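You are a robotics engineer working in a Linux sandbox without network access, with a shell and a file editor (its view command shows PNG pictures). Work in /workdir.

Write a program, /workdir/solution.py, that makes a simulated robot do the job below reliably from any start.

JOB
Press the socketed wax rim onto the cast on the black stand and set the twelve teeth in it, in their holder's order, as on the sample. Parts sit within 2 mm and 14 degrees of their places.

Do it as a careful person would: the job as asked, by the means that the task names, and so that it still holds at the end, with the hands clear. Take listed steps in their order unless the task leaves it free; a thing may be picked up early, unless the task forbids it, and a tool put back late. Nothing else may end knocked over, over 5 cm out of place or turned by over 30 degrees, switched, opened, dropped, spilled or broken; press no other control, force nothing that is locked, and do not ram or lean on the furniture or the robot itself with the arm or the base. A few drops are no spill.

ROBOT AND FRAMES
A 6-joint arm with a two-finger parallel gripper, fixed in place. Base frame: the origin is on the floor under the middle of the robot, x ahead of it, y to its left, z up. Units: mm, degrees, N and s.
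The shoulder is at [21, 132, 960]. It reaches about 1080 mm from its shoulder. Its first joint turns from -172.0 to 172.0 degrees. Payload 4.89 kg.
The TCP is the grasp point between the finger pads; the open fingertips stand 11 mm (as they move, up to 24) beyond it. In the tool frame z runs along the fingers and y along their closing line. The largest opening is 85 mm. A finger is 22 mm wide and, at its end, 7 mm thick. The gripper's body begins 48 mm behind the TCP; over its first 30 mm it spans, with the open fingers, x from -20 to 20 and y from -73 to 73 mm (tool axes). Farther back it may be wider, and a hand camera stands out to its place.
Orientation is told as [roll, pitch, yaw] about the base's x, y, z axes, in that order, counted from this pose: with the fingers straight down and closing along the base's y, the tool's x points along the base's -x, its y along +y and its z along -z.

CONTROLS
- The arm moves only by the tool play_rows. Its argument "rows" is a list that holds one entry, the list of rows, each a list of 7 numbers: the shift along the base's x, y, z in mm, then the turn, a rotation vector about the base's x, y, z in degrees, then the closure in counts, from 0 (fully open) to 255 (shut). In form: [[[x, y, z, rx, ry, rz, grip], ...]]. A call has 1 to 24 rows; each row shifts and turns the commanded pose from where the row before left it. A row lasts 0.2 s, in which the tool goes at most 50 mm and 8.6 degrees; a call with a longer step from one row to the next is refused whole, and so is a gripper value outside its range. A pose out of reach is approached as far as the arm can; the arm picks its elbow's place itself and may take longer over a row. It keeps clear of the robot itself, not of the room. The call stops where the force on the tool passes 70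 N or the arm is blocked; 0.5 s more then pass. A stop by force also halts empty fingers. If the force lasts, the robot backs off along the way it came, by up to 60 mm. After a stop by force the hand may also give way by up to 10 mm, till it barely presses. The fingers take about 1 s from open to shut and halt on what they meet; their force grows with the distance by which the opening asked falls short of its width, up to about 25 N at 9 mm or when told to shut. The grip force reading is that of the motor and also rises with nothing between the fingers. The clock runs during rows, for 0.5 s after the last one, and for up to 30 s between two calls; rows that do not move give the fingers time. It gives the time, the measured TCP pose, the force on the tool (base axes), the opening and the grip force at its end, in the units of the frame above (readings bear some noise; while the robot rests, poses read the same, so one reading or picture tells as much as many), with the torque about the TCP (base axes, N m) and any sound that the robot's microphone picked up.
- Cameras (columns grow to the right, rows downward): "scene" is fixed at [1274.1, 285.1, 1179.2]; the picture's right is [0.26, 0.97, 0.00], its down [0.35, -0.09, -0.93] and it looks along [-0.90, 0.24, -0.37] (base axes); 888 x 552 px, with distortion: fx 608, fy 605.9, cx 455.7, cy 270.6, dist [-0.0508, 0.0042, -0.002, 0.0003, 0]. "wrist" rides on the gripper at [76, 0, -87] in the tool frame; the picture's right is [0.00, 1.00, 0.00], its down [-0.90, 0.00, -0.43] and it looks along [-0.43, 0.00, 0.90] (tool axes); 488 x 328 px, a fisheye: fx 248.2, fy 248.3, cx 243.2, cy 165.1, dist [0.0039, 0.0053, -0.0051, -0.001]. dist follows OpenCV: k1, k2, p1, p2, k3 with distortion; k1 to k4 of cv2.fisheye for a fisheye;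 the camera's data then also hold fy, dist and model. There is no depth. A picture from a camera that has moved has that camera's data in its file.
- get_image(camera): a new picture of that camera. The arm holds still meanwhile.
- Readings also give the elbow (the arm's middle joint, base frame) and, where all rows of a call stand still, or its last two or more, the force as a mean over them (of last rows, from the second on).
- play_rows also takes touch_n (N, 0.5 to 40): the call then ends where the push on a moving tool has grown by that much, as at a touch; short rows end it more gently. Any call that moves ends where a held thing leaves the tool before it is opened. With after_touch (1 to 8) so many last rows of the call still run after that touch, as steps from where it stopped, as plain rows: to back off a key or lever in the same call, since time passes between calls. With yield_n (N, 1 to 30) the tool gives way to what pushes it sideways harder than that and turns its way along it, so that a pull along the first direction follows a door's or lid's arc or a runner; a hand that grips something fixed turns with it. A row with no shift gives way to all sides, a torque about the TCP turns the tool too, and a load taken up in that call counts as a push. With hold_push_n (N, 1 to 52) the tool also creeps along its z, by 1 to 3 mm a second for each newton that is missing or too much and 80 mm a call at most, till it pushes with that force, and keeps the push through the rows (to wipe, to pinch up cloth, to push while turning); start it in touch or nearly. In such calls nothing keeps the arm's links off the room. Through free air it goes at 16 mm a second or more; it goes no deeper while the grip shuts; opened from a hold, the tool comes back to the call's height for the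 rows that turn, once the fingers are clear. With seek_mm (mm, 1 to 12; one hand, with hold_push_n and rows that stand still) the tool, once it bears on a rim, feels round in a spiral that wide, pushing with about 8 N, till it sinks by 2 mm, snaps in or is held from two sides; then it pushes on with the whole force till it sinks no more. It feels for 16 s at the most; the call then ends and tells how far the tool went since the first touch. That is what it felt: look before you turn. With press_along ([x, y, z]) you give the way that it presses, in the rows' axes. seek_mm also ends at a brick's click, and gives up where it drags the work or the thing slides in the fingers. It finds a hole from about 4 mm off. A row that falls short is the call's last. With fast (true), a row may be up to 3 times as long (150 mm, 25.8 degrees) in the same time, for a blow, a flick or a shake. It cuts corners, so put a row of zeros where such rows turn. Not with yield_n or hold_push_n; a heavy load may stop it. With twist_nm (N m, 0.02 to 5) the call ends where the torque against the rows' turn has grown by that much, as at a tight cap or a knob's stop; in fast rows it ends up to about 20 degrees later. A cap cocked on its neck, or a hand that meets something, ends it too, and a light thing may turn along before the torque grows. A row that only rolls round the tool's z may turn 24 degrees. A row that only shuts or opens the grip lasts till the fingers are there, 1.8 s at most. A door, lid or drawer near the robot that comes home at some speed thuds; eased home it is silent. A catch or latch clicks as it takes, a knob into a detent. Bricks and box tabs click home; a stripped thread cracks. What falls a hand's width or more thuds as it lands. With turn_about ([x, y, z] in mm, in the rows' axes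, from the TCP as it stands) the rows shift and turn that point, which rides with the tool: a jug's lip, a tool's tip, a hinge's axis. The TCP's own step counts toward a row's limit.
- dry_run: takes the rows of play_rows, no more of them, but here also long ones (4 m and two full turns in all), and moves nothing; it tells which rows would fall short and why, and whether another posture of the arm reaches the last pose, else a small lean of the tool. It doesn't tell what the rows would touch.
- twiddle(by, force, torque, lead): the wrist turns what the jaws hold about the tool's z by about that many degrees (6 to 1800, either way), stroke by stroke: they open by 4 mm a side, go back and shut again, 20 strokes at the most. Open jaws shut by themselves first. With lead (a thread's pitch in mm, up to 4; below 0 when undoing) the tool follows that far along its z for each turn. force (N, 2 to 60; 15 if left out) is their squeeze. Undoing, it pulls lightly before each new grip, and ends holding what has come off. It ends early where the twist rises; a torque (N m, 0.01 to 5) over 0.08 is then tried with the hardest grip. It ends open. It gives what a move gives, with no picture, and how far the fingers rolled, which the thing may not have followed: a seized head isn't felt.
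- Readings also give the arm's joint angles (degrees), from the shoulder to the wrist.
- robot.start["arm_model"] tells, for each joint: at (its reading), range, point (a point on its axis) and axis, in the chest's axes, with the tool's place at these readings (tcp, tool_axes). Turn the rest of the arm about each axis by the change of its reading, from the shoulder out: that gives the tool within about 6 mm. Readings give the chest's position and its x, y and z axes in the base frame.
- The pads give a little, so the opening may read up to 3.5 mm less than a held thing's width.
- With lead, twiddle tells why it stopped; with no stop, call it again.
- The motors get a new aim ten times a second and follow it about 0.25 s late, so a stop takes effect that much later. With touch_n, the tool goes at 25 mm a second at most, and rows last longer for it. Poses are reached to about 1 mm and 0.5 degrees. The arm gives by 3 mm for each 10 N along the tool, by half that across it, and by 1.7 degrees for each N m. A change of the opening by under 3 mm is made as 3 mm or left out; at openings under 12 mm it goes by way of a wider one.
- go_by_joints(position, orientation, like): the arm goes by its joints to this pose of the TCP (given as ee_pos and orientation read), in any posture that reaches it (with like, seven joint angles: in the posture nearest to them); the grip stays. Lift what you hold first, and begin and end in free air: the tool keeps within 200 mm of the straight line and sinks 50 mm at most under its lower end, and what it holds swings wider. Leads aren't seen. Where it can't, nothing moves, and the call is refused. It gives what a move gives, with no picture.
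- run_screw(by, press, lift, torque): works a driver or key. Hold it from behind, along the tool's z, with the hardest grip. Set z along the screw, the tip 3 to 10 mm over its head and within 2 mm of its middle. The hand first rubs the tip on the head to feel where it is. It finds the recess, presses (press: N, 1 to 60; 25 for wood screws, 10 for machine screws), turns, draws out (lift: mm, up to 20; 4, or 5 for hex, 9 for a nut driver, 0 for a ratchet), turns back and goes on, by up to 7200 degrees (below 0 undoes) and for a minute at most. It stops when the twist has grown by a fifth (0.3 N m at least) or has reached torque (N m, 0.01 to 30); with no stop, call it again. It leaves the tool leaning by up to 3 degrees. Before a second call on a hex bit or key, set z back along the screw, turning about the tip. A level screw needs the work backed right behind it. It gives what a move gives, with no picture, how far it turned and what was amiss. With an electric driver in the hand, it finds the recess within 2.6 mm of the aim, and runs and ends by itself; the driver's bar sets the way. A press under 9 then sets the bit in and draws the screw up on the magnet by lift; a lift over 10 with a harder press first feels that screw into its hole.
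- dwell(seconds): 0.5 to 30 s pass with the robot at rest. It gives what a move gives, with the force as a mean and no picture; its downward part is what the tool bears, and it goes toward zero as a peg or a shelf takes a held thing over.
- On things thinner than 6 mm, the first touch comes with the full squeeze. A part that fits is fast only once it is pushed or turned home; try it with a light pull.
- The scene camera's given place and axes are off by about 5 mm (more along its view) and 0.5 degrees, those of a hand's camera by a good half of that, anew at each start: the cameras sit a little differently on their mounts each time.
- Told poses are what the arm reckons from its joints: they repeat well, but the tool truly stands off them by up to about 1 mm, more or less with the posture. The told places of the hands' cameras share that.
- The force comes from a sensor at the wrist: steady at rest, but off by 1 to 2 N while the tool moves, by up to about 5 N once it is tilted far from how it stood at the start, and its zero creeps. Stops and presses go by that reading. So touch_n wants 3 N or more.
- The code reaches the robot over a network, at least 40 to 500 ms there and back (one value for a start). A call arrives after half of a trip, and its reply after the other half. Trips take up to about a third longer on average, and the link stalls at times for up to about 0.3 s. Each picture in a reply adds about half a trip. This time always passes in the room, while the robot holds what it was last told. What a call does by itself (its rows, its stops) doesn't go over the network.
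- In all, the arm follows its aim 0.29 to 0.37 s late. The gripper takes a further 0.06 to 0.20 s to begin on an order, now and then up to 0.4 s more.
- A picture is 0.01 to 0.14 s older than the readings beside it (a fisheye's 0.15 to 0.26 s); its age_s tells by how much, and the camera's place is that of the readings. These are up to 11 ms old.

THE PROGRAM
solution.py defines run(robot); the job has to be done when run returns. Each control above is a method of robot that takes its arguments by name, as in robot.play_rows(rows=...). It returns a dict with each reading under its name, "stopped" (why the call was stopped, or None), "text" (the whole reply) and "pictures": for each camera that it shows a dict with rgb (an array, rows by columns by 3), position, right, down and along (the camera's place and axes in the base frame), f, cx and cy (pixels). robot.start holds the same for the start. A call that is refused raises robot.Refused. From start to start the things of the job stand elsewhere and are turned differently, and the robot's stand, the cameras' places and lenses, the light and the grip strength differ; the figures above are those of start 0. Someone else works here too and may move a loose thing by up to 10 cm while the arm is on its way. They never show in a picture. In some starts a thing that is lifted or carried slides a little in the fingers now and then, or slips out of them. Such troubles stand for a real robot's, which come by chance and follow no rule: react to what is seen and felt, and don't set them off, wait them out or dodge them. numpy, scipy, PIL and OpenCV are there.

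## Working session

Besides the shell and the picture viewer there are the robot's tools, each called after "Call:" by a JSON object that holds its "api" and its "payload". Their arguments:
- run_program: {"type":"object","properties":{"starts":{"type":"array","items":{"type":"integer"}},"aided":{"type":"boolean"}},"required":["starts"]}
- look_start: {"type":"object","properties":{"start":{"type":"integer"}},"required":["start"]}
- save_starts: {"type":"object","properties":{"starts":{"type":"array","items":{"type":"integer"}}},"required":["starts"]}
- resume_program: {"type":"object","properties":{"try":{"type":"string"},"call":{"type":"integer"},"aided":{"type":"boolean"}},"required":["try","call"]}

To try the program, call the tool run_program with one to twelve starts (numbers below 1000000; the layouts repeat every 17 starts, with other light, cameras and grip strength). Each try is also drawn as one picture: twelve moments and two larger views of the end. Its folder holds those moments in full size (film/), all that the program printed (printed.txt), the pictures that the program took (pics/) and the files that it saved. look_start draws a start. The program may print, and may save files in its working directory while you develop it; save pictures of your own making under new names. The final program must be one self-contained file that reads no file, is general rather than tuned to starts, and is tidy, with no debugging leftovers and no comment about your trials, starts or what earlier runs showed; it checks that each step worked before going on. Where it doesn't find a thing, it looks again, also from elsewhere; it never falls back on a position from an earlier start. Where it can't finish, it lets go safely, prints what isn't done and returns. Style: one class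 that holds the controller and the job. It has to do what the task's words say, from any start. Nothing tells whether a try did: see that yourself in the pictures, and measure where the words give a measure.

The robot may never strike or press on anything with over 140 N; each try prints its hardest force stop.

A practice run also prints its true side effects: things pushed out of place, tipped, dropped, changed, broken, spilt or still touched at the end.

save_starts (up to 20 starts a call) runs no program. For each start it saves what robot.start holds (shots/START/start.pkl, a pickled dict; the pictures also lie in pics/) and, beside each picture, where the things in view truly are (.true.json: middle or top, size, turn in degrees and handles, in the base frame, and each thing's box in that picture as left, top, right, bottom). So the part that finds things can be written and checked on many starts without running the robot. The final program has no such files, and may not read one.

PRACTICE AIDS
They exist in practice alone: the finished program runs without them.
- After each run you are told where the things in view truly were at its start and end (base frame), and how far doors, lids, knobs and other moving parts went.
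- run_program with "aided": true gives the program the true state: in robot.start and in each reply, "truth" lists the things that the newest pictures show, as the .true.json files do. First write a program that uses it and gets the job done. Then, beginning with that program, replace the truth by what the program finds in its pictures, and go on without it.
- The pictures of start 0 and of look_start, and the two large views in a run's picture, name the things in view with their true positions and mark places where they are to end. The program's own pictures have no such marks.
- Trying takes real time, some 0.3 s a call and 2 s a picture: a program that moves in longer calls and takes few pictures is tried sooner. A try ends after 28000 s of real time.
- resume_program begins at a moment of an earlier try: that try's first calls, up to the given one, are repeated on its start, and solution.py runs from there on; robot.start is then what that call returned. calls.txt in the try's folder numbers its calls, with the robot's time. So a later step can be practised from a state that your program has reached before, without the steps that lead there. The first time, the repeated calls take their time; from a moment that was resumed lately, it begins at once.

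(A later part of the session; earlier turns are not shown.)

```bash
cd /workdir/dev; wc -l main.py; sed -n 1,470p main.py
```

```text
1388 main.py
"""Press a socketed wax rim onto its cast and set the twelve teeth in it.

Poses are 4 x 4 matrices in the base frame, in mm and degrees. Things are
measured by fitting their outlines to pictures of the wrist camera, and all
motions are checked against a height map of the bench.
"""
from functools import lru_cache
from itertools import combinations, product
from types import SimpleNamespace

import cv2
import numpy as np
from numpy.linalg import inv, norm
from scipy.spatial.transform import Rotation

BENCH_HEIGHT = 780.0   # first guess, measured once the cast is found
TIP = 24.3             # nearly shut fingertips beyond the TCP
OPEN = 85.0
MAP = 600              # half the side of the height map, one cell a mm
FRONT = -222           # the bench's front edge in the map
MARGINS = (1, 2, 5)    # sideways room tried when a pose is planned
UP = np.array([0.0, 0.0, 1.0])

# Rim: origin on its top face, the front of the arch toward -y.
RIM_HEIGHT = 15.7
SEAT_HEIGHT = 65.5
SOCKET_DEPTH = 4.8
HALF_ARCH = [  # kind, x, y, direction of the arch, length, width
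    ("molar", 23.45, 12.10, 79.8, 7.7, 6.6),
    ("premolar", 21.41, 3.03, 74.4, 4.3, 6.4),
    ("premolar", 19.06, -4.20, 69.0, 4.3, 6.4),
    ("canine", 15.68, -11.47, 61.0, 4.5, 5.4),
    ("narrow incisor", 11.22, -17.93, 48.4, 4.1, 3.5),
    ("wide incisor", 4.68, -23.04, 24.3, 5.8, 4.2),
]
SOCKETS = HALF_ARCH + [(k, -x, y, -a, l, w) for k, x, y, a, l, w in HALF_ARCH[::-1]]
NUMBERS = (16, 15, 14, 13, 12, 11, 21, 22, 23, 24, 25, 26)

# Teeth: origin under the peg, x along the arch. Each has the half sizes of
# its peg, then heights, half lengths and half widths of rings of its crown.
TEETH = {
    "molar": ((3.7, 3.1),
              (5.3, 6.3, 7.7, 9.1, 10.2, 11.3, 12.2, 13.2),
              (3.9, 4.64, 4.99, 5.24, 5.23, 5.08, 4.5, 3.4),
              (4.26, 4.84, 5.21, 5.42, 5.3, 5.16, 4.5, 3.4)),
    "premolar": ((2.05, 3.03),
                 (5.2, 6.0, 6.8, 8.6, 10.1, 11.5, 12.6, 13.7),
                 (2.5, 2.9, 3.19, 3.5, 3.52, 3.47, 2.8, 1.5),
                 (3.7, 4.05, 4.31, 4.6, 4.63, 4.4, 3.8, 3.0)),
    "canine": ((2.19, 2.57),
               (5.4, 6.9, 9.0, 11.1, 12.8, 14.5, 15.7, 16.3),
               (2.81, 3.55, 3.91, 3.81, 3.41, 2.24, 1.0, 0.3),
               (3.06, 3.74, 3.98, 3.59, 2.92, 1.94, 0.9, 0.3)),
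    "narrow incisor": ((1.97, 1.66),
                       (5.1, 6.5, 8.2, 10.0, 11.5, 12.9, 14.0, 14.5),
                       (2.25, 2.8, 3.14, 3.29, 3.32, 3.28, 3.1, 2.6),
                       (1.98, 2.89, 2.8, 2.41, 1.97, 1.45, 0.85, 0.4)),
    "wide incisor": ((2.76, 2.0),
                     (5.2, 6.7, 8.7, 10.7, 12.5, 14.1, 15.3, 15.9),
                     (3.11, 3.63, 4.07, 4.25, 4.32, 4.3, 4.03, 3.5),
                     (2.54, 3.26, 3.09, 2.66, 2.18, 1.59, 1.02, 0.4)),
}

# How far a fit may move a thing: spreads of its shift and of its turn.
FREE = (3, 3, 3, 10, 10, 10)
LEVEL = (5, 5, 5, 0.05, 0.05, 10)
SLIDING = (3, 3, 0.02, 0.05, 0.05, 4)


# ---------------------------------------------------------------- geometry

def frame(at=(0, 0, 0), yaw=0, pitch=0, roll=0):
    pose = np.eye(4)
    pose[:3, :3] = Rotation.from_euler("xyz", (roll, pitch, yaw), degrees=True).as_matrix()
    pose[:3, 3] = at
    return pose


def moved(pose, shift=(0, 0, 0), turn=None, about=None):
    """The pose turned (rotation vector) about a point, then shifted."""
    new = pose.copy()
    if turn is not None:
        about = pose[:3, 3] if about is None else about
        matrix = Rotation.from_rotvec(turn, degrees=True).as_matrix()
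        new[:3, :3] = matrix @ pose[:3, :3]
        new[:3, 3] = about + matrix @ (pose[:3, 3] - about)
    new[:3, 3] += shift
    return new


def place(pose, points):
    return np.asarray(points, float) @ pose[:3, :3].T + pose[:3, 3]


def turn_between(a, b):
    return Rotation.from_matrix(b[:3, :3] @ a[:3, :3].T).as_rotvec(degrees=True)


def swing(a, b):
    """The shortest turn that takes direction a to direction b."""
    axis = np.cross(a, b)
    return unit(axis) * np.degrees(np.arctan2(norm(axis), a @ b))


def unit(vectors):
    return vectors / (norm(vectors, axis=-1, keepdims=True) + 1e-12)


def heading(vector):
    return np.degrees(np.arctan2(vector[1], vector[0]))


def wrap(angle):
    return (angle + 180) % 360 - 180


def tilt(pose):
    return norm(swing(UP, pose[:3, 2]))


def tooth_angle(a, b):
    """The angle between two poses of a tooth, whose front is like its back."""
    return min(norm(turn_between(a, b)), norm(turn_between(a @ HALF_TURN, b)))


DOWN = frame(pitch=180)
HALF_TURN = frame(yaw=180)


# ------------------------------------------------------------------ shapes

def arch(angles):
    """Points on the middle line of the rim's wall, and outward normals."""
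    sin, cos = np.sin(angles), np.cos(angles)
    return (np.c_[25.41 * sin, 34.62 - 58.62 * cos, 0 * sin],
            unit(np.c_[sin / 25.41, -cos / 58.62, 0 * sin]))


def socket_pose(index):
    """A seated tooth in the rim's frame; x points to the tooth set before."""
    _, x, y, direction, _, _ = SOCKETS[index]
    return frame((x, y, -SOCKET_DEPTH), direction)


def ring(z, a, b, power=2.0):
    angles = np.linspace(0, 2 * np.pi, 32, endpoint=False)
    cos, sin = np.cos(angles), np.sin(angles)
    radius = (abs(cos) ** power + abs(sin) ** power) ** (-1 / power)
    return np.c_[a * cos * radius, b * sin * radius, z + 0 * cos]


@lru_cache(None)
def rim_edges():
    """Points on the edges of the rim's top face, and normals off the face."""
    line, out = arch(np.linspace(-1.3, 1.3, 53))
    points, normals = [line + 5.9 * out, line - 5.9 * out], [out, -out]
    cap = ring(0, 1, 1)[:17]
    for side in (1, -1):
        points.append((24.6 * side, 20.4, 0) + 5.85 * cap)
        normals.append(cap)
    sides = np.array([(1, 0, 0), (0, 1, 0), (-1, 0, 0), (0, -1, 0)])
    for (_, x, y, direction, length, width), share in product(SOCKETS, (-0.5, 0, 0.5)):
        pose = frame((x, y, 0), direction)
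        square = sides + share * np.roll(sides, 1, axis=0)
        points.append(place(pose, square * (length / 2, width / 2, 0)))
        normals.append(-sides @ pose[:3, :3].T)
    return np.vstack(points), np.vstack(normals)


@lru_cache(None)
def solids(kind):
    """The corners of the convex parts of a thing."""
    if kind == "rim":
        top = rim_edges()[0]
        return [np.vstack([top, top * 1.08 - RIM_HEIGHT * UP])]
    if kind == "cast":
        half = [(24.78, 28.33), (32.85, 19.83), (32.71, 1.88), (18.82, -24.87), (0, -30.26)]
        block = np.array([(s * x, y, z) for x, y in half for s in (1, -1) for z in (36, 48.8)])
        line, out = arch(np.linspace(-1.2, 1.2, 17))
        ridge = np.stack([line + (0, 0.3, 49.8) + 6.8 * (np.cos(a) * out + np.sin(a) * UP)
                          for a in np.linspace(0, np.pi, 9)], axis=1)
        return [block] + [ridge[i:i + 3].reshape(-1, 3) for i in range(0, 16, 2)]
    (a, b), *rings = TEETH[kind]
    peg = np.vstack([ring(0, a - 0.7, b - 0.7, 7), ring(1, a, b, 7),
                     ring(rings[0][0] + 0.3, a + 0.05, b + 0.05, 7)])
    return [peg, np.vstack([ring(*sizes, 2.9) for sizes in zip(*rings)])]


@lru_cache(None)
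def corners(kind):
    return np.vstack(solids(kind))


def box(x, y, z, step):
    """Points over the faces of a box."""
    ticks = [np.linspace(a, b, int(np.ceil((b - a) / step)) + 1) for a, b in (x, y, z)]
    grid = np.stack(np.meshgrid(*ticks), -1).reshape(-1, 3)
    return grid[((grid == grid[0]) | (grid == grid[-1])).any(1)]


@lru_cache(None)
def fingers(opening):
    """The parts of both fingers in the tool's frame."""
    tip = np.interp(opening, (0, 20, 52, 75, 85), (TIP, TIP, 21, 15, 11))
    y = opening / 2
    parts = [box((-11, 11), (y, y + 7.5), (tip - 38, tip), 2.8),
             box((-8, 8), (y + 7.5, y + 13.5), (tip - 40, tip - 6), 4),
             box((-15, 15), (y, y + 35), (tip - 66, tip - 40), 8)]
    return parts + [part * (1, -1, 1) for part in parts]


@lru_cache(None)
def hand(opening):
    """Points on the fingers, the gripper's body, the camera and the wrist."""
    return np.vstack(fingers(opening) + [
        box((-21, 21), (-76, 76), (-100, -42), 12),
        box((-56, 43), (-43, 43), (-125, -82), 12),
        box((60, 103), (-16, 16), (-122, -84), 9),
        box((-46, 46), (-46, 46), (-300, -125), 24)])


# ---------------------------------------------------------------- pictures

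def sample(image, pixels, how=cv2.INTER_LINEAR):
    return cv2.remap(image, pixels.astype(np.float32), None, how,
                     borderMode=cv2.BORDER_REPLICATE)


def disc(radius):
    return cv2.getStructuringElement(cv2.MORPH_ELLIPSE, (2 * radius + 1,) * 2)


def fill(image, pixels, value):
    """Paint the convex hull of the pixels."""
    hull = cv2.convexHull(np.round(16 * pixels).astype(np.int32))
    cv2.fillConvexPoly(image, hull, value, shift=4)


def patches(mask, least, most):
    """The pixels (column, row) of each connected patch within these sizes."""
    _, labels, stats, _ = cv2.connectedComponentsWithStats(mask.astype(np.uint8))
    return [np.argwhere(labels[y:y + h, x:x + w] == i)[:, ::-1] + (x, y)
            for i, (x, y, w, h, area) in enumerate(stats) if i and least <= area <= most]


def silhouette(parts, step):
    """Sample the outline of the union of convex sets of pixels.

    Gives for each sample the two corners that it lies between, how far
    along it lies, and its outward normal.
    """
    found, sides, first = [], [], 0
    for pixels in parts:
        a = cv2.convexHull(pixels.astype(np.float32), returnPoints=False)[:, 0]
        b = np.roll(a, -1)
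        run = pixels[b] - pixels[a]
        normal = unit(run[:, ::-1] * (1, -1))
        ends = np.r_[0, np.cumsum(norm(run, axis=1))]
        along = np.arange(step / 2, ends[-1], step)
        k = np.searchsorted(ends, along) - 1
        share = ((along - ends[k]) / (ends[k + 1] - ends[k]))[:, None]
        found.append((pixels[a[k]] + share * run[k],
                      a[k] + first, b[k] + first, share, normal[k]))
        sides.append((normal, (normal * pixels[a]).sum(1)))
        first += len(pixels)
    kept = []
    for i, (pixels, *columns) in enumerate(found):
        outside = np.ones(len(pixels), bool)
        for normal, offset in sides[:i] + sides[i + 1:]:
            outside &= (pixels @ normal.T - offset).max(1) > 0
        kept.append([column[outside] for column in columns])
    return [np.concatenate(column) for column in zip(*kept)]


def find_edges(image, pixels, normals, reach):
    """How far along each normal the image falls most steeply, and a weight."""
    steps = np.arange(-reach - 1, reach + 1.01, 0.25)
    profile = sample(image, pixels[:, None] + normals[:, None] * steps[:, None],
                     cv2.INTER_CUBIC)
    fall = profile[:, :-6] - profile[:, 6:]
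    k = np.argmax(fall[:, 1:-1], axis=1) + 1
    before, peak, after = (fall[np.arange(len(k)), k + d] for d in (-1, 0, 1))
    fine = (before - after) / np.minimum(before - 2 * peak + after, -1e-6) / 8
    real = (peak >= before) & (peak >= after) & (peak > 4)
    return steps[k + 3] + np.clip(fine, -0.25, 0.25), real * np.clip(peak / 18, 0, 1)


def best_shift(image, pixels, normals, reach):
    """The shift of an outline that puts it on the most contrast, and that."""
    ticks = np.arange(-reach, reach + 1)
    shifts = np.stack(np.meshgrid(ticks, ticks), -1).reshape(-1, 1, 2)
    fall = (sample(image, pixels + shifts - 1.5 * normals)
            - sample(image, pixels + shifts + 1.5 * normals))
    score = np.clip(fall, -30, 30).mean(1) - 0.1 * norm(shifts[:, 0], axis=1)
    return shifts[np.argmax(score), 0], score.max()


class DentureSetter:
    """The arm's controller, the perception and the job."""

    def __init__(self, robot):
        self.robot = robot
        self.state = robot.start
        self.opening = OPEN
        self.snapped = False
        self.base = np.add(self.state["chest position"], self.state["arm_model"]["point"][0])
        picture = self.state["pictures"]["wrist"]
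        self.focal = np.array([picture["f"], picture["fy"]])
        self.centre = np.array([picture["cx"], picture["cy"]])
        self.lens = np.r_[np.asarray(picture["dist"])[::-1], 1]
        camera = frame(picture["position"])
        camera[:3, :3] = Rotation.from_matrix(
            np.c_[picture["right"], picture["down"], picture["along"]]).as_matrix()
        self.eye = inv(self.tool) @ camera
        self.white = None
        self.bench = frame((0, 0, BENCH_HEIGHT))
        self.ground = np.full((2 * MAP, 2 * MAP), 120, np.float32)
        self.maps = [self.ground]
        self.cast = self.rim = self.busy = None
        self.held = self.hold = self.first_hold = None
        self.rim_fast = False
        self.loose = []
        self.seated = {}

    # ------------------------------------------------------------ the arm

    @property
    def tool(self):
        return frame(self.state["ee_pos"], *self.state["orientation"][::-1]) @ DOWN

    def posture(self, pose):
        """The arm's spare reach, first and last joint and inner wrist joint."""
        wrist = pose[:3, 3] - 242 * pose[:3, 2] - self.base
        first = np.arctan2(wrist[1], wrist[0]) - np.arcsin(133.3 / max(norm(wrist[:2]), 134))
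        out = np.array([np.cos(first), np.sin(first), 0])
        link = unit(out * pose[2, 2] - UP * (out @ pose[:3, 2]))
        joint = wrist + 100 * link
        return SimpleNamespace(spare=814 - np.hypot(joint @ out, joint[2]),
                               first=np.degrees(first), last=-heading(link @ pose[:3, :3]),
                               joint=joint + self.base)

    def reaches(self, pose, lift=0):
        arm = self.posture(moved(pose, lift * UP))
        limit = 171 if pose[2, 2] < -0.97 else 160
        around = arm.joint + ring(0, 45, 45)
        return (arm.spare > 0 and abs(arm.last) < limit
                and self.above(around, self.maps[-1]).min() > 62)

    def between(self, a, b, step):
        """Poses from a to b, turning the way that the last joint allows."""
        leans = [swing(-UP, pose[:3, 2]) for pose in (a, b)]
        yaws = [heading(-moved(pose, turn=-lean)[:3, 0]) for pose, lean in zip((a, b), leans)]
        arm_a, arm_b = self.posture(a), self.posture(b)
        spin = arm_b.first - arm_b.last - arm_a.first + arm_a.last
        spin += wrap(yaws[1] - yaws[0] - spin)
        shift, lean = b[:3, 3] - a[:3, 3], leans[1] - leans[0]
        angle = np.hypot(spin, norm(lean)) + 0.4 * min(abs(spin), norm(lean))
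        count = int(max(norm(shift) / step, angle / 8.3)) + 1
        return [moved(frame(a[:3, 3] + t * shift, yaws[0] + t * spin) @ DOWN,
                      turn=leans[0] + t * lean) for t in np.arange(1, count + 1) / count]

    def drawn_in(self, pose):
        """The pose, shifted toward the robot as far as its reach demands."""
        inward = unit((self.base - pose[:3, 3]) * (1, 1, 0))
        for _ in range(3):
            pose = moved(pose, inward * max(0, -1 - self.posture(pose).spare))
        return pose

    def row(self, shift=(0, 0, 0), turn=(0, 0, 0)):
        closure = int(np.clip(round(255 - 3 * self.opening), 0, 255))
        return [*map(float, shift), *map(float, turn), closure]

    def rows(self, a, b, step):
        poses = [a] + [self.drawn_in(pose) for pose in self.between(a, b, step)]
        return [self.row(q[:3, 3] - p[:3, 3], turn_between(p, q))
                for p, q in zip(poses, poses[1:])]

    def play(self, rows, **options):
        """Run the rows; False if something stopped them."""
        for i in range(0, len(rows), 24):
            self.state = self.robot.play_rows(rows=[rows[i:i + 24]], **options)
            self.snapped |= any(line.startswith("heard") and "snap" in line
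                                for line in self.state["text"].splitlines())
            if self.held:
                thing = self.held
                thing.pose = self.tool @ self.hold
                if self.state["grip_width"] < self.opening + 1:
                    self.held = None
                    raise RuntimeError(f"the {thing.kind} slipped out of the fingers")
            if self.state["stopped"]:
                return False
        return True

    def glide(self, goal, step=20, **options):
        return self.play(self.rows(self.tool, goal, step) + [self.row()], **options)

    def trim(self, goal):
        """Take out what the arm's coarse steps have left of a move."""
        for _ in range(3):
            if (abs(goal[:3, 3] - self.tool[:3, 3]).max() < 0.7
                    and norm(turn_between(self.tool, goal)) < 1):
                return
            self.glide(goal, touch_n=4)

    def rise(self, height):
        goal = moved(self.tool, height * UP)
        if not self.glide(goal, 6):
            self.glide(goal, 6)

    def feel_down(self, depth, step=1.0):
        """Go straight down; True if something was touched."""
        count = int(depth / step) + 1
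        rows = [self.row(-depth / count * UP)] * count
        return not self.play(rows + [self.row()], touch_n=3)

    def jaws(self, opening):
        self.opening = opening
        self.play([self.row()])

    def travel(self, goal, opening=None):
        """Go up, over everything on the way, and down to the goal."""
        goal = self.drawn_in(goal)
        opening = self.opening if opening is None else opening
        for _ in range(3):
            here = self.tool
            floor = 50 if norm(goal[:2, 3] - here[:2, 3]) > 150 else 10
            floor = 62 if self.held and self.held is self.rim else floor
            heights = np.maximum(self.maps[-1], floor)
            level = (20 if self.held else 10) + max(
                pose[2, 3] - self.room(pose, width, heights)
                for pose in [here] + self.between(here, goal, 10)
                for width in (self.opening, opening))
            a, b = (self.drawn_in(moved(pose, max(0, level - pose[2, 3]) * UP))
                    for pose in (here, goal))
            rows = self.rows(here, a, 25)
            self.opening = opening
            rows += [self.row()] + self.rows(a, b, 40) + [self.row()]
            self.play(rows + self.rows(b, goal, 25) + [self.row()])
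            if norm(self.state["ft_force"]) > 15:
                break
            if norm(goal[:3, 3] - self.tool[:3, 3]) < 3 and norm(turn_between(self.tool, goal)) < 2:
                return
        raise RuntimeError("the arm did not get to its goal")

    # --------------------------------------------------------- the camera

    def look(self):
        """Take a picture, and work out its colour channels."""
        rgb = self.robot.get_image(camera="wrist")["pictures"]["wrist"]["rgb"]
        return self.develop(np.asarray(rgb, np.float32), self.tool, self.state["grip_width"])

    def develop(self, rgb, pose, opening):
        middle = rgb[90:200:2, 120:370:2].reshape(-1, 3)
        light = middle.mean(1)
        grey = (np.ptp(middle, axis=1) < 0.35 * light) & (light > 15) & (light < 190)
        white = np.median(middle[grey] / light[grey, None], axis=0) if grey.any() else np.ones(3)
        rgb = (rgb / (white if self.white is None else self.white)).astype(np.float32)
        r, g, b = cv2.split(rgb)
        view = SimpleNamespace(pose=pose, opening=round(opening), white=white,
                               rim=0.6 * r + 0.4 * g, cast=2 * (g - r),
                               tooth=(r + g + b) / 3 + 2.5 * (np.minimum(r, g) - b))
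        r, g, b = cv2.split(cv2.GaussianBlur(rgb, (0, 0), 0.8))
        view.light = (r + g + b) / 3 + 10
        view.yellow = (np.minimum(r, g) - b) / view.light
        view.red = (r - g) / view.light
        view.teal = (np.minimum(g, b) - r) / view.light
        view.colour = np.ptp([r, g, b], axis=0) / view.light
        return view

    def project(self, view, points):
```

```bash
cd /workdir/dev; sed -n 470,920p main.py
```

```text
    def project(self, view, points):
        q = place(inv(view.pose @ self.eye), points)
        radius = norm(q[..., :2], axis=-1, keepdims=True) + 1e-9
        angle = np.minimum(np.arctan2(radius, q[..., 2:]), 1.4)
        return q[..., :2] / radius * angle * np.polyval(self.lens, angle ** 2) * self.focal \
            + self.centre

    def rays(self, view, pixels):
        """The camera's place and the directions in which it sees the pixels."""
        camera = view.pose @ self.eye
        flat = (pixels - self.centre) / self.focal
        angle = radius = norm(flat, axis=-1, keepdims=True) + 1e-9
        for _ in range(3):
            angle = radius / np.polyval(self.lens, np.minimum(angle, 1.4) ** 2)
        local = np.concatenate([flat / radius * np.sin(angle), np.cos(angle)], -1)
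        return camera[:3, 3], local @ camera[:3, :3].T

    def aim(self, point, yaw, lean, elevation, distance):
        """The tool pose, camera side leaning down, that looks at a point."""
        pose = frame(point, yaw, -lean) @ DOWN
        sight = frame(yaw=yaw, pitch=elevation)[:3, 0]
        return moved(pose, -distance * sight - pose[:3, :3] @ self.eye[:3, 3])

    def hidden(self, view, things=()):
        """A mask of the picture's border, the fingers and the given things."""
        mask = np.ones(view.light.shape, np.uint8)
        cv2.circle(mask, tuple(int(c) for c in self.centre), int(1.03 * self.focal[0]), 0, -1)
        mask[[0, 1, -2, -1]] = mask[:, [0, 1, -2, -1]] = 1
        for thing in things:
            fill(mask, self.project(view, place(thing.pose, corners(thing.kind))), 1)
        mask = cv2.dilate(mask, disc(2))
        for part in fingers(view.opening + 3):
            fill(mask, self.project(view, place(view.pose, part)), 1)
        return mask

    def set_teeth(self, rim):
        """The teeth that are in their sockets, given the rim's pose."""
        return [SimpleNamespace(kind=SOCKETS[index][0], pose=rim.pose @ seat)
                for index, seat in self.seated.items()]

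    def outline(self, kind, pose, view):
        """Points of a thing's outline, their pixels and their normals."""
        if kind == "rim":
            points, out = rim_edges()
            pixels = self.project(view, place(pose, points))
            along = self.project(view, place(pose, points + 0.1 * np.cross(out, UP))) - pixels
            return place(pose, points), pixels, unit(along[:, ::-1] * (1, -1))
        if kind == "crowns":
            parts = [place(pose @ seat, solids(SOCKETS[index][0])[1])
                     for index, seat in self.seated.items()]
        else:
            parts = [place(pose, part) for part in solids(kind)]
        a, b, share, normals = silhouette([self.project(view, part) for part in parts],
                                          4 if kind == "cast" else 1.5)
        points = np.vstack(parts)
        points = points[a] * (1 - share) + points[b] * share
        return points, self.project(view, points), normals

    def edges(self, thing, view, mask, reach, jump):
        """Match the visible outline to the picture.

        Gives the outline's points, the normals of the planes of sight through
        their edges (scaled to pixels a mm), their misses and their weights.
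        """
        points, pixels, normals = self.outline(thing.kind, thing.pose, view)
        seen = sample(mask, pixels[None], cv2.INTER_NEAREST)[0] == 0
        if thing.kind == "crowns":
            seen &= points[:, 2] > thing.pose[2, 3] + 2
        elif thing.kind in TEETH and self.rim_fast and self.middle(thing)[2] > self.rim.pose[2, 3]:
            seen &= points[:, 2] > self.rim.pose[2, 3] + 0.8
        if seen.sum() < 8:
            return None
        points, pixels, normals = points[seen], pixels[seen], normals[seen]
        image = getattr(view, thing.kind, view.tooth)
        shift = best_shift(image, pixels, normals, jump)[0] if jump else np.zeros(2)
        miss, weight = find_edges(image, pixels + shift, normals, reach)
        origin, sight = self.rays(view, pixels)
        along = self.rays(view, pixels + normals[:, ::-1] * (1, -1))[1]
        across = self.rays(view, pixels + normals)[1]
        planes = unit(np.cross(sight, along))
        planes /= ((planes * across).sum(1) * norm(points - origin, axis=1))[:, None]
        return points, planes, miss + normals @ shift, weight

    def matches(self, thing, view, reach, jump):
        """The edges of a thing; the rim is also known by the teeth in it."""
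        held = [self.held] if self.held and self.held is not thing else []
        teeth = self.set_teeth(thing if thing.kind == "rim" else self.rim)
        parts = [(thing, held + teeth)]
        if thing.kind == "rim" and teeth:
            parts.append((SimpleNamespace(kind="crowns", pose=thing.pose), held))
            parts = [parts[len(teeth) > 3]] if jump else parts
        found = [self.edges(part, view, self.hidden(view, others), reach, jump)
                 for part, others in parts]
        return [np.concatenate(column) for column in zip(*filter(None, found))]

    def fit(self, thing, views, spread, jump=0, axes=np.eye(3), calibrate=False):
        """Fit a thing's pose, and if asked the camera's mount, to pictures.

        The spread holds in the given axes; jump is how many pixels off the
        outline may be at first. Gives the misfit, from 0 (perfect) to 1.
        """
        views = [SimpleNamespace(**vars(view)) for view in views]
        spreads = np.r_[spread, np.repeat((3, 0.4), 3) if calibrate else np.full(6, 1e-4), 0.1,
                        np.full(3 * len(views), 0.08 if len(views) > 1 else 1e-4)]
        total = np.zeros(len(spreads))
        misfit = 1.0
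        rounds = [(3, 6, jump)] * (3 if calibrate else 1)
        for reach, scale, leap in rounds + [(3, 1.5, 0), (2, 1, 0), (2, 0.6, 0), (1.5, 0.5, 0)]:
            matrix, vector = np.diag(spreads ** -2), -total / spreads ** 2
            misses = []
            for i, view in enumerate(views):
                found = self.matches(thing, view, reach, leap)
                if not found:
                    continue
                points, planes, miss, weight = found
                miss = miss - total[12]
                camera = view.pose @ self.eye
                slopes = np.c_[
                    planes @ axes, np.radians(np.cross(points - thing.pose[:3, 3], planes)) @ axes,
                    -planes @ view.pose[:3, :3],
                    -np.radians(np.cross(points - camera[:3, 3], planes)) @ view.pose[:3, :3],
                    np.ones(len(miss)), -planes]
                weighted = slopes.T * weight / (1 + (miss / scale) ** 2) / 0.6 ** 2
                index = np.r_[:13, 13 + 3 * i:16 + 3 * i]
                matrix[np.ix_(index, index)] += weighted @ slopes
                vector[index] += weighted @ miss
                misses.append(np.where(weight > 0.3, miss ** 2 / (miss ** 2 + 0.5), 1))
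            if not misses:
                return 1.0
            step = np.linalg.solve(matrix, vector)
            total += step
            thing.pose = moved(thing.pose, axes @ step[:3], axes @ step[3:6])
            if calibrate:
                self.eye = moved(self.eye, step[6:9], step[9:12])
            for view, shift in zip(views, step[13:].reshape(-1, 3)):
                view.pose = moved(view.pose, shift)
            misfit = np.concatenate(misses).mean()
        return misfit

    def find_yaw(self, thing, view):
        """Find how the cast or the rim is turned, from a picture from above."""
        trials = []
        for yaw in range(0, 360, 5):
            pose = frame(thing.pose[:3, 3], yaw)
            _, pixels, normals = self.outline(thing.kind, pose, view)
            score = best_shift(getattr(view, thing.kind), pixels[::2], normals[::2], 24)[1]
            trials.append(SimpleNamespace(kind=thing.kind, pose=pose, score=score))
        trials.sort(key=lambda trial: -trial.score)
        thing.pose = min(trials[:8], key=lambda trial: self.fit(trial, [view], LEVEL, 24)).pose

    # ----------------------------------------------------- the height map

    def cells(self, points):
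        return place(inv(self.bench), points)[..., :2] + MAP

    def above(self, points, heights):
        """How high each point is over a height map."""
        x, y = np.clip(np.round(self.cells(points)), 0, 2 * MAP - 1).astype(int).T
        return points[..., 2] - self.bench[2, 3] - heights[y, x]

    def room(self, pose, opening, heights):
        return self.above(place(pose, hand(round(opening))), heights).min()

    def chart(self, without=None):
        """Enter the stand, the rim and the teeth in the height maps."""
        blocks = []
        if self.cast:
            blocks += [place(self.cast.pose, part)
                       for part in [ring(36, 45, 45), *solids("cast")]]
        if self.rim and self.rim is not without:
            line, out = arch(np.linspace(-1.42, 1.42, 25))
            for half, drop in ((5.5, 0), (8, 7)):
                wall = np.stack([line + half * out, line - half * out], axis=1) - drop * UP
                blocks += [place(self.rim.pose, wall[i:i + 2].reshape(-1, 3)) for i in range(24)]
            blocks.append(place(self.rim.pose, line[2:-2] - 12 * UP))
        blocks += [place(tooth.pose, corners(tooth.kind) if tooth.kind else ring(17, 9, 9))
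                   for tooth in self.loose + self.set_teeth(self.rim) if tooth is not without]
        heights = np.zeros_like(self.ground)
        for block in sorted(blocks, key=lambda points: points[:, 2].max()):
            fill(heights, self.cells(block), float(block[:, 2].max() - self.bench[2, 3]))
        heights = np.maximum(heights, self.ground)
        self.maps = [cv2.dilate(heights, disc(margin)) for margin in MARGINS]

    def top_view(self, views, channel, height):
        """A channel of each picture laid on a level plane; NaN where unseen."""
        x, y = np.meshgrid(*[np.arange(-MAP, MAP, 4) + 1.5] * 2)
        plane = place(self.bench, np.stack([x, y, height + 0 * x], -1))
        layers = []
        for view in views:
            pixels = cv2.resize(self.project(view, plane), None, fx=4, fy=4)
            unseen = cv2.dilate(self.hidden(view), disc(12)) > 0
            unseen[240:] = True
            layers.append(sample(np.where(unseen, np.float32("nan"), getattr(view, channel)),
                                 pixels))
        return np.array(layers)

    def footprint(self, views, channel, height):
        """The least value that any picture shows for each cell of a plane."""
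        return np.nan_to_num(np.fmin.reduce(self.top_view(views, channel, height)))

    def find_holder(self, views):
        """The pose of the holder's red strip, y pointing away from the robot."""
        for patch in patches(self.footprint(views, "red", 13) > 0.6, 2500, 8000):
            middle, size, angle = cv2.minAreaRect(patch.astype(np.float32))
            if 215 < max(size) < 290 and min(size) < 34:
                pose = self.bench @ frame((middle[0] - MAP, middle[1] - MAP, 0),
                                          angle + 90 * (size[0] < size[1]))
                return pose if pose[:2, 1] @ pose[:2, 3] > 0 else pose @ HALF_TURN
        return None

    def square_bench(self, views):
        """Line the map up with the bench's orange front edge."""
        points = np.argwhere(self.footprint(views, "red", 0) > 0.12)[:, ::-1] - MAP
        points = points[(points[:, 1] < -100) & (abs(points[:, 0] + 80) < 280)]
        lines = []
        for yaw in np.arange(-30, 30, 0.25):
            offsets = np.round(points @ frame(yaw=yaw)[:2, 1]).astype(int) + 2 * MAP
            counts = np.convolve(np.bincount(offsets, minlength=4 * MAP),
                                 [-1, -1, 0, 0, 0, 1, 2, 1, 0, 0, 0, -1, -1], "same")
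            lines.append((counts.max(), yaw, np.argmax(counts) - 2 * MAP))
        strength, yaw, offset = max(lines)
        if strength > 700:
            self.bench = self.bench @ frame(yaw=yaw) @ frame((0, offset - FRONT, 0))

    def map_ground(self, views):
        """Map the holder, the sample and all that stands behind them."""
        ground = np.zeros_like(self.ground)
        ground[MAP + 70:, MAP + 25:] = ground[MAP + 70:, :MAP - 210] = ground[MAP + 110:] = 30
        ground[MAP + 240:] = ground[MAP + 60:, :MAP - 370] = 200
        holder = self.find_holder(views)
        if holder is None:
            raise RuntimeError("the tooth holder was not found")
        for x, y, height in (((-134, 134), (-29, 17), 8), ((-126, 126), (-9.5, 9.5), 13)):
            fill(ground, self.cells(place(holder, box(x, y, (0, 1), 300))), height)
        colour = self.footprint(views, "colour", 1) * ~np.isin(ground, (8, 13))
        colour[:MAP + FRONT + 6] = 0
        for thing in (self.cast, self.rim):
            fill(colour, self.cells(place(thing.pose, ring(0, 44, 44))), 0)
        mask = cv2.morphologyEx((colour > 0.13).astype(np.uint8), cv2.MORPH_CLOSE, disc(2))
        outlines = cv2.findContours(mask, cv2.RETR_EXTERNAL, cv2.CHAIN_APPROX_SIMPLE)[0]
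        cv2.drawContours(mask, outlines, -1, 1, -1)
        for patch in patches(cv2.morphologyEx(mask, cv2.MORPH_OPEN, disc(10)), 400, 15000):
            x, y = patch.mean(0) - MAP
            if abs(x) < 250 and y < 190:
                block = np.zeros_like(ground)
                fill(block, patch, 1)
                if y < 0:
                    block = 3 * block + 33 * cv2.erode(block, disc(5)) + 12 * cv2.erode(block, disc(11))
                ground = np.maximum(ground, block if y < 0 else 36 * block)
        self.ground = ground

    # ----------------------------------------------------- finding things

    def find_bench(self):
        """Look round for the tooth holder; the bench is mapped from there."""
        for radius, bearing in product((660, 560), (35, 50, 20, 70, 0)):
            self.travel(frame(yaw=bearing) @ frame((radius, 0, BENCH_HEIGHT + 310), 0, -20) @ DOWN)
            self.bench = frame((*self.tool[:2, 3], BENCH_HEIGHT))
            holder = self.find_holder([self.look()])
            if holder is not None:
                self.bench = holder
                return
        raise RuntimeError("the tooth holder was not found")

    def survey(self, shift=0):
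        """Take pictures of the whole work place from above."""
        yaw = heading(self.bench[:3, 1])
        views = []
        for x, y in ((-210, -70), (-210, -210), (-20, -210), (170, -210), (190, -70),
                     (60, -50), (-70, -30)):
            spot = place(self.bench, (x - shift, y + shift, 0))
            self.travel(self.aim(spot, yaw, 0, 90, 250), OPEN)
            views.append(self.look())
        self.white = np.median([view.white for view in views], axis=0)
        return views

    def spot_cast(self, views):
        found = patches(self.footprint(views, "teal", 49) > 0.05, 1500, 5000)
        found = [patch.mean(0) - MAP for patch in found if np.ptp(patch, axis=0).max() < 85]
        found = [middle for middle in found if -260 < middle[1] < 50]
        if not found:
            raise RuntimeError("the cast was not found")
        return SimpleNamespace(kind="cast", pose=self.bench @ frame((*min(found, key=norm), 0)))

    def spot_rim(self, views):
        """The rim is the pink arch that has no teeth, unlike the sample."""
        yellow = cv2.blur((self.footprint(views, "yellow", 2) > 0.1).astype(np.float32), (90, 90))
        for height in (RIM_HEIGHT, SEAT_HEIGHT):
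            for patch in patches(self.footprint(views, "red", height - 5) > 0.25, 1300, 3800):
                (x, y), size, _ = cv2.minAreaRect(patch.astype(np.float32))
                if 42 < min(size) and max(size) < 80 and y < MAP + 130 \
                        and yellow[int(y), int(x)] < 0.1:
                    middle = cv2.minEnclosingCircle(patch.astype(np.float32))[0]
                    middle = (middle + patch.mean(0)) / 2 - MAP
                    return SimpleNamespace(kind="rim", pose=self.bench @ frame((*middle, height)))
        raise RuntimeError("the wax rim was not found")

    def ivory(self, view):
        """A mask of the pixels that may show a tooth."""
        relief = cv2.morphologyEx(view.tooth, cv2.MORPH_TOPHAT, np.ones((61, 61), np.uint8))
        tinted = (view.yellow > 0.075) | ((view.light > 225) & (view.yellow > 0.02))
        return (tinted & (view.yellow < 0.38) & (abs(view.red - 0.07) < 0.16)
                & (relief > 0.45 * view.tooth) & (relief > 50)
                & (self.hidden(view, self.set_teeth(self.rim)) == 0))

    def spot_teeth(self, views):
        """Renew the list of loose teeth from ivory specks whose rays meet."""
        origins, sights, owners = [], [], []
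        for i, view in enumerate(views):
            for patch in patches(self.ivory(view), 6, 450):
                if np.ptp(patch, axis=0).max() < 30:
                    origin, sight = self.rays(view, patch.mean(0))
                    origins.append(origin)
                    sights.append(sight)
                    owners.append(i)
        if not owners:
            self.loose = []
            return
        origins, sights, owners = np.array(origins), np.array(sights), np.array(owners)
        across = np.eye(3) - sights[:, :, None] * sights[:, None]

        def meet(rays):
            return np.linalg.solve(across[rays].sum(0) + 1e-9 * np.eye(3),
                                   np.einsum("nij,nj->i", across[rays], origins[rays]))

        meetings = []
        for pair in combinations(range(len(owners)), 2):
            point = meet(list(pair))
            if abs(point[2] - self.bench[2, 3] - 40) < 45 and self.on_bench(point):
                miss = norm(np.einsum("nij,nj->ni", across, point - origins), axis=1)
                rays = np.flatnonzero(miss < 3.5)
                meetings.append((np.sum(miss[rays] - 7), rays))
        free, teeth = np.ones(len(owners), bool), []
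        for _, rays in sorted(meetings, key=lambda meeting: meeting[0]):
            rays = rays[free[rays]]
            if len(set(owners[rays])) < 2:
                continue
            free[rays] = False
            point = meet(rays)
            if self.on_bench(point) and all(norm(point - self.middle(t)) > 8 for t in teeth):
                known = [tooth for tooth in self.loose if norm(point - self.middle(tooth)) < 4]
                teeth.append(known[0] if known else
                             SimpleNamespace(kind=None, pose=frame(point - 8 * UP)))
        self.loose = teeth

    def on_bench(self, point):
        """Could this be the middle of a tooth on the bench, holder or stand?"""
        if norm(point[:2] - self.cast.pose[:2, 3]) < 46:
            return 0 < point[2] - self.bench[2, 3] < 80
        x, y = self.cells(point) - MAP
        heights = self.above(point + ring(0, 5, 5), self.ground)
        return (y > FRONT + 3 and x < 300 and point[2] - self.bench[2, 3] < 27
                and (abs(heights - 6) < 8).any())

    @staticmethod
    def middle(tooth):
        return place(tooth.pose, 8 * UP)

    def viewpoint(self, point, taken, styles):
        """The best free pose to see a point from, unlike the bearings taken."""
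        options = []
        last = self.posture(self.tool).last
        for (rank, style), yaw in product(enumerate(styles), range(0, 360, 15)):
            pose = self.aim(point, yaw, *style)
            apart = min([abs(wrap(2 * (yaw - other))) / 2 + abs(wrap(yaw - other)) / 9
                         for other in taken] + [65])
            arm = self.posture(pose)
            cost = 14 * rank - apart + abs(arm.last - last) / 15 + abs(arm.last) / 30
            options.append((cost, yaw, pose))
        for _, yaw, pose in sorted(options, key=lambda option: option[0]):
            sight = unit((pose @ self.eye)[:3, 3] - point)
            line = point - 3 * UP + np.arange(12, 75, 3)[:, None] * sight
            if (self.reaches(pose, 15) and self.above(line, self.maps[-1]).min() > 0
                    and self.room(pose, OPEN, self.maps[-1]) > 9):
                return yaw, pose
        raise RuntimeError("there is no free place to look from")

    def look_at(self, point, taken, styles=((42, 45, 75), (40, 48, 100), (25, 60, 125), (0, 80, 165))):
        yaw, pose = self.viewpoint(point, taken, styles)
        taken.append(yaw)
        self.travel(pose, OPEN)
        return self.look()

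    def tangent_planes(self, view, point):
        """Planes of sight that touch the ivory patch seen near a point."""
        scale = self.focal[0] / norm(point - (view.pose @ self.eye)[:3, 3])
        found = patches(cv2.morphologyEx(self.ivory(view).astype(np.uint8), cv2.MORPH_OPEN,
                                         disc(1)), 18 * scale ** 2, 230 * scale ** 2)
        aimed = self.project(view, point)
        patch = min(found, key=lambda pixels: norm(pixels.mean(0) - aimed), default=None)
        if patch is None or norm(patch.mean(0) - aimed) > 11 * scale:
            return None
        a, b, share, normals = silhouette([patch], 1)
        pixels = patch[a] * (1 - share) + patch[b] * share
        miss, weight = find_edges(view.tooth, pixels, normals, 2.5)
        pixels += normals * (miss * (weight > 0))[:, None]
        outward = ring(0, 1, 1)[:, :2]
        touch = pixels[np.argmax(pixels @ outward.T, axis=0)]
        origin, sight = self.rays(view, touch)
        planes = unit(np.cross(sight, self.rays(view, touch + outward[:, ::-1] * (1, -1))[1]))
        return np.c_[planes, planes @ (origin - point)]

    def guesses(self, planes, point, kinds):
        """Standing and lying teeth that fit between the planes, best first."""
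        normals, offsets = planes[:, :3], planes[:, 3]
        found = []
        for kind in kinds:
            flat = 98 if "incisor" in kind else 80
            for pitch, roll, span in ((0, 0, 180), (80, 0, 360), (0, flat, 360)):
                for yaw in range(0, span, 10):
                    pose = frame(point, yaw, pitch, roll) @ frame(-8 * UP)
                    gaps = offsets - ((place(pose, corners(kind)) - point) @ normals.T).max(0)
                    miss = np.zeros(len(gaps))
                    for _ in range(3):
                        weighted = normals.T / (1 + (miss / 0.5) ** 2)
                        shift = np.linalg.solve(weighted @ normals + 0.01 * np.eye(3),
                                                weighted @ gaps)
                        miss = gaps - normals @ shift
                    found.append(SimpleNamespace(kind=kind, pose=moved(pose, shift),
                                                 misfit=np.log1p((miss / 0.4) ** 2).mean()))
        return self.distinct(found, 7)

    @staticmethod
    def distinct(guesses, count):
        kept = []
        for guess in sorted(guesses, key=lambda guess: guess.misfit):
            if len(kept) < count and all(guess.kind != other.kind
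                                         or tooth_angle(guess.pose, other.pose) > 35
                                         for other in kept):
                kept.append(guess)
        return kept

    def recognise(self, views, point, kinds):
        """The two best explanations of the tooth that is seen near a point."""
        planes = [self.tangent_planes(view, point) for view in views]
        planes = [found for found in planes if found is not None]
        if len(planes) < 2:
            return []
        guesses = self.guesses(np.vstack(planes), point, kinds)
        for guess in guesses:
            lean = 0.5 if tilt(guess.pose) < 45 else 4
            guess.misfit = self.fit(guess, views, (2, 2, 2, lean, lean, 15))
        return self.distinct(guesses, 2)

    def inspect(self, tooth):
        """Look at a tooth from several sides until its kind and pose are plain."""
        self.chart(without=tooth)
        point, taken, views, best = self.middle(tooth), [], [], []
        for count in range(1, 7):
            views.append(self.look_at(point, taken))
            if count < 3:
```

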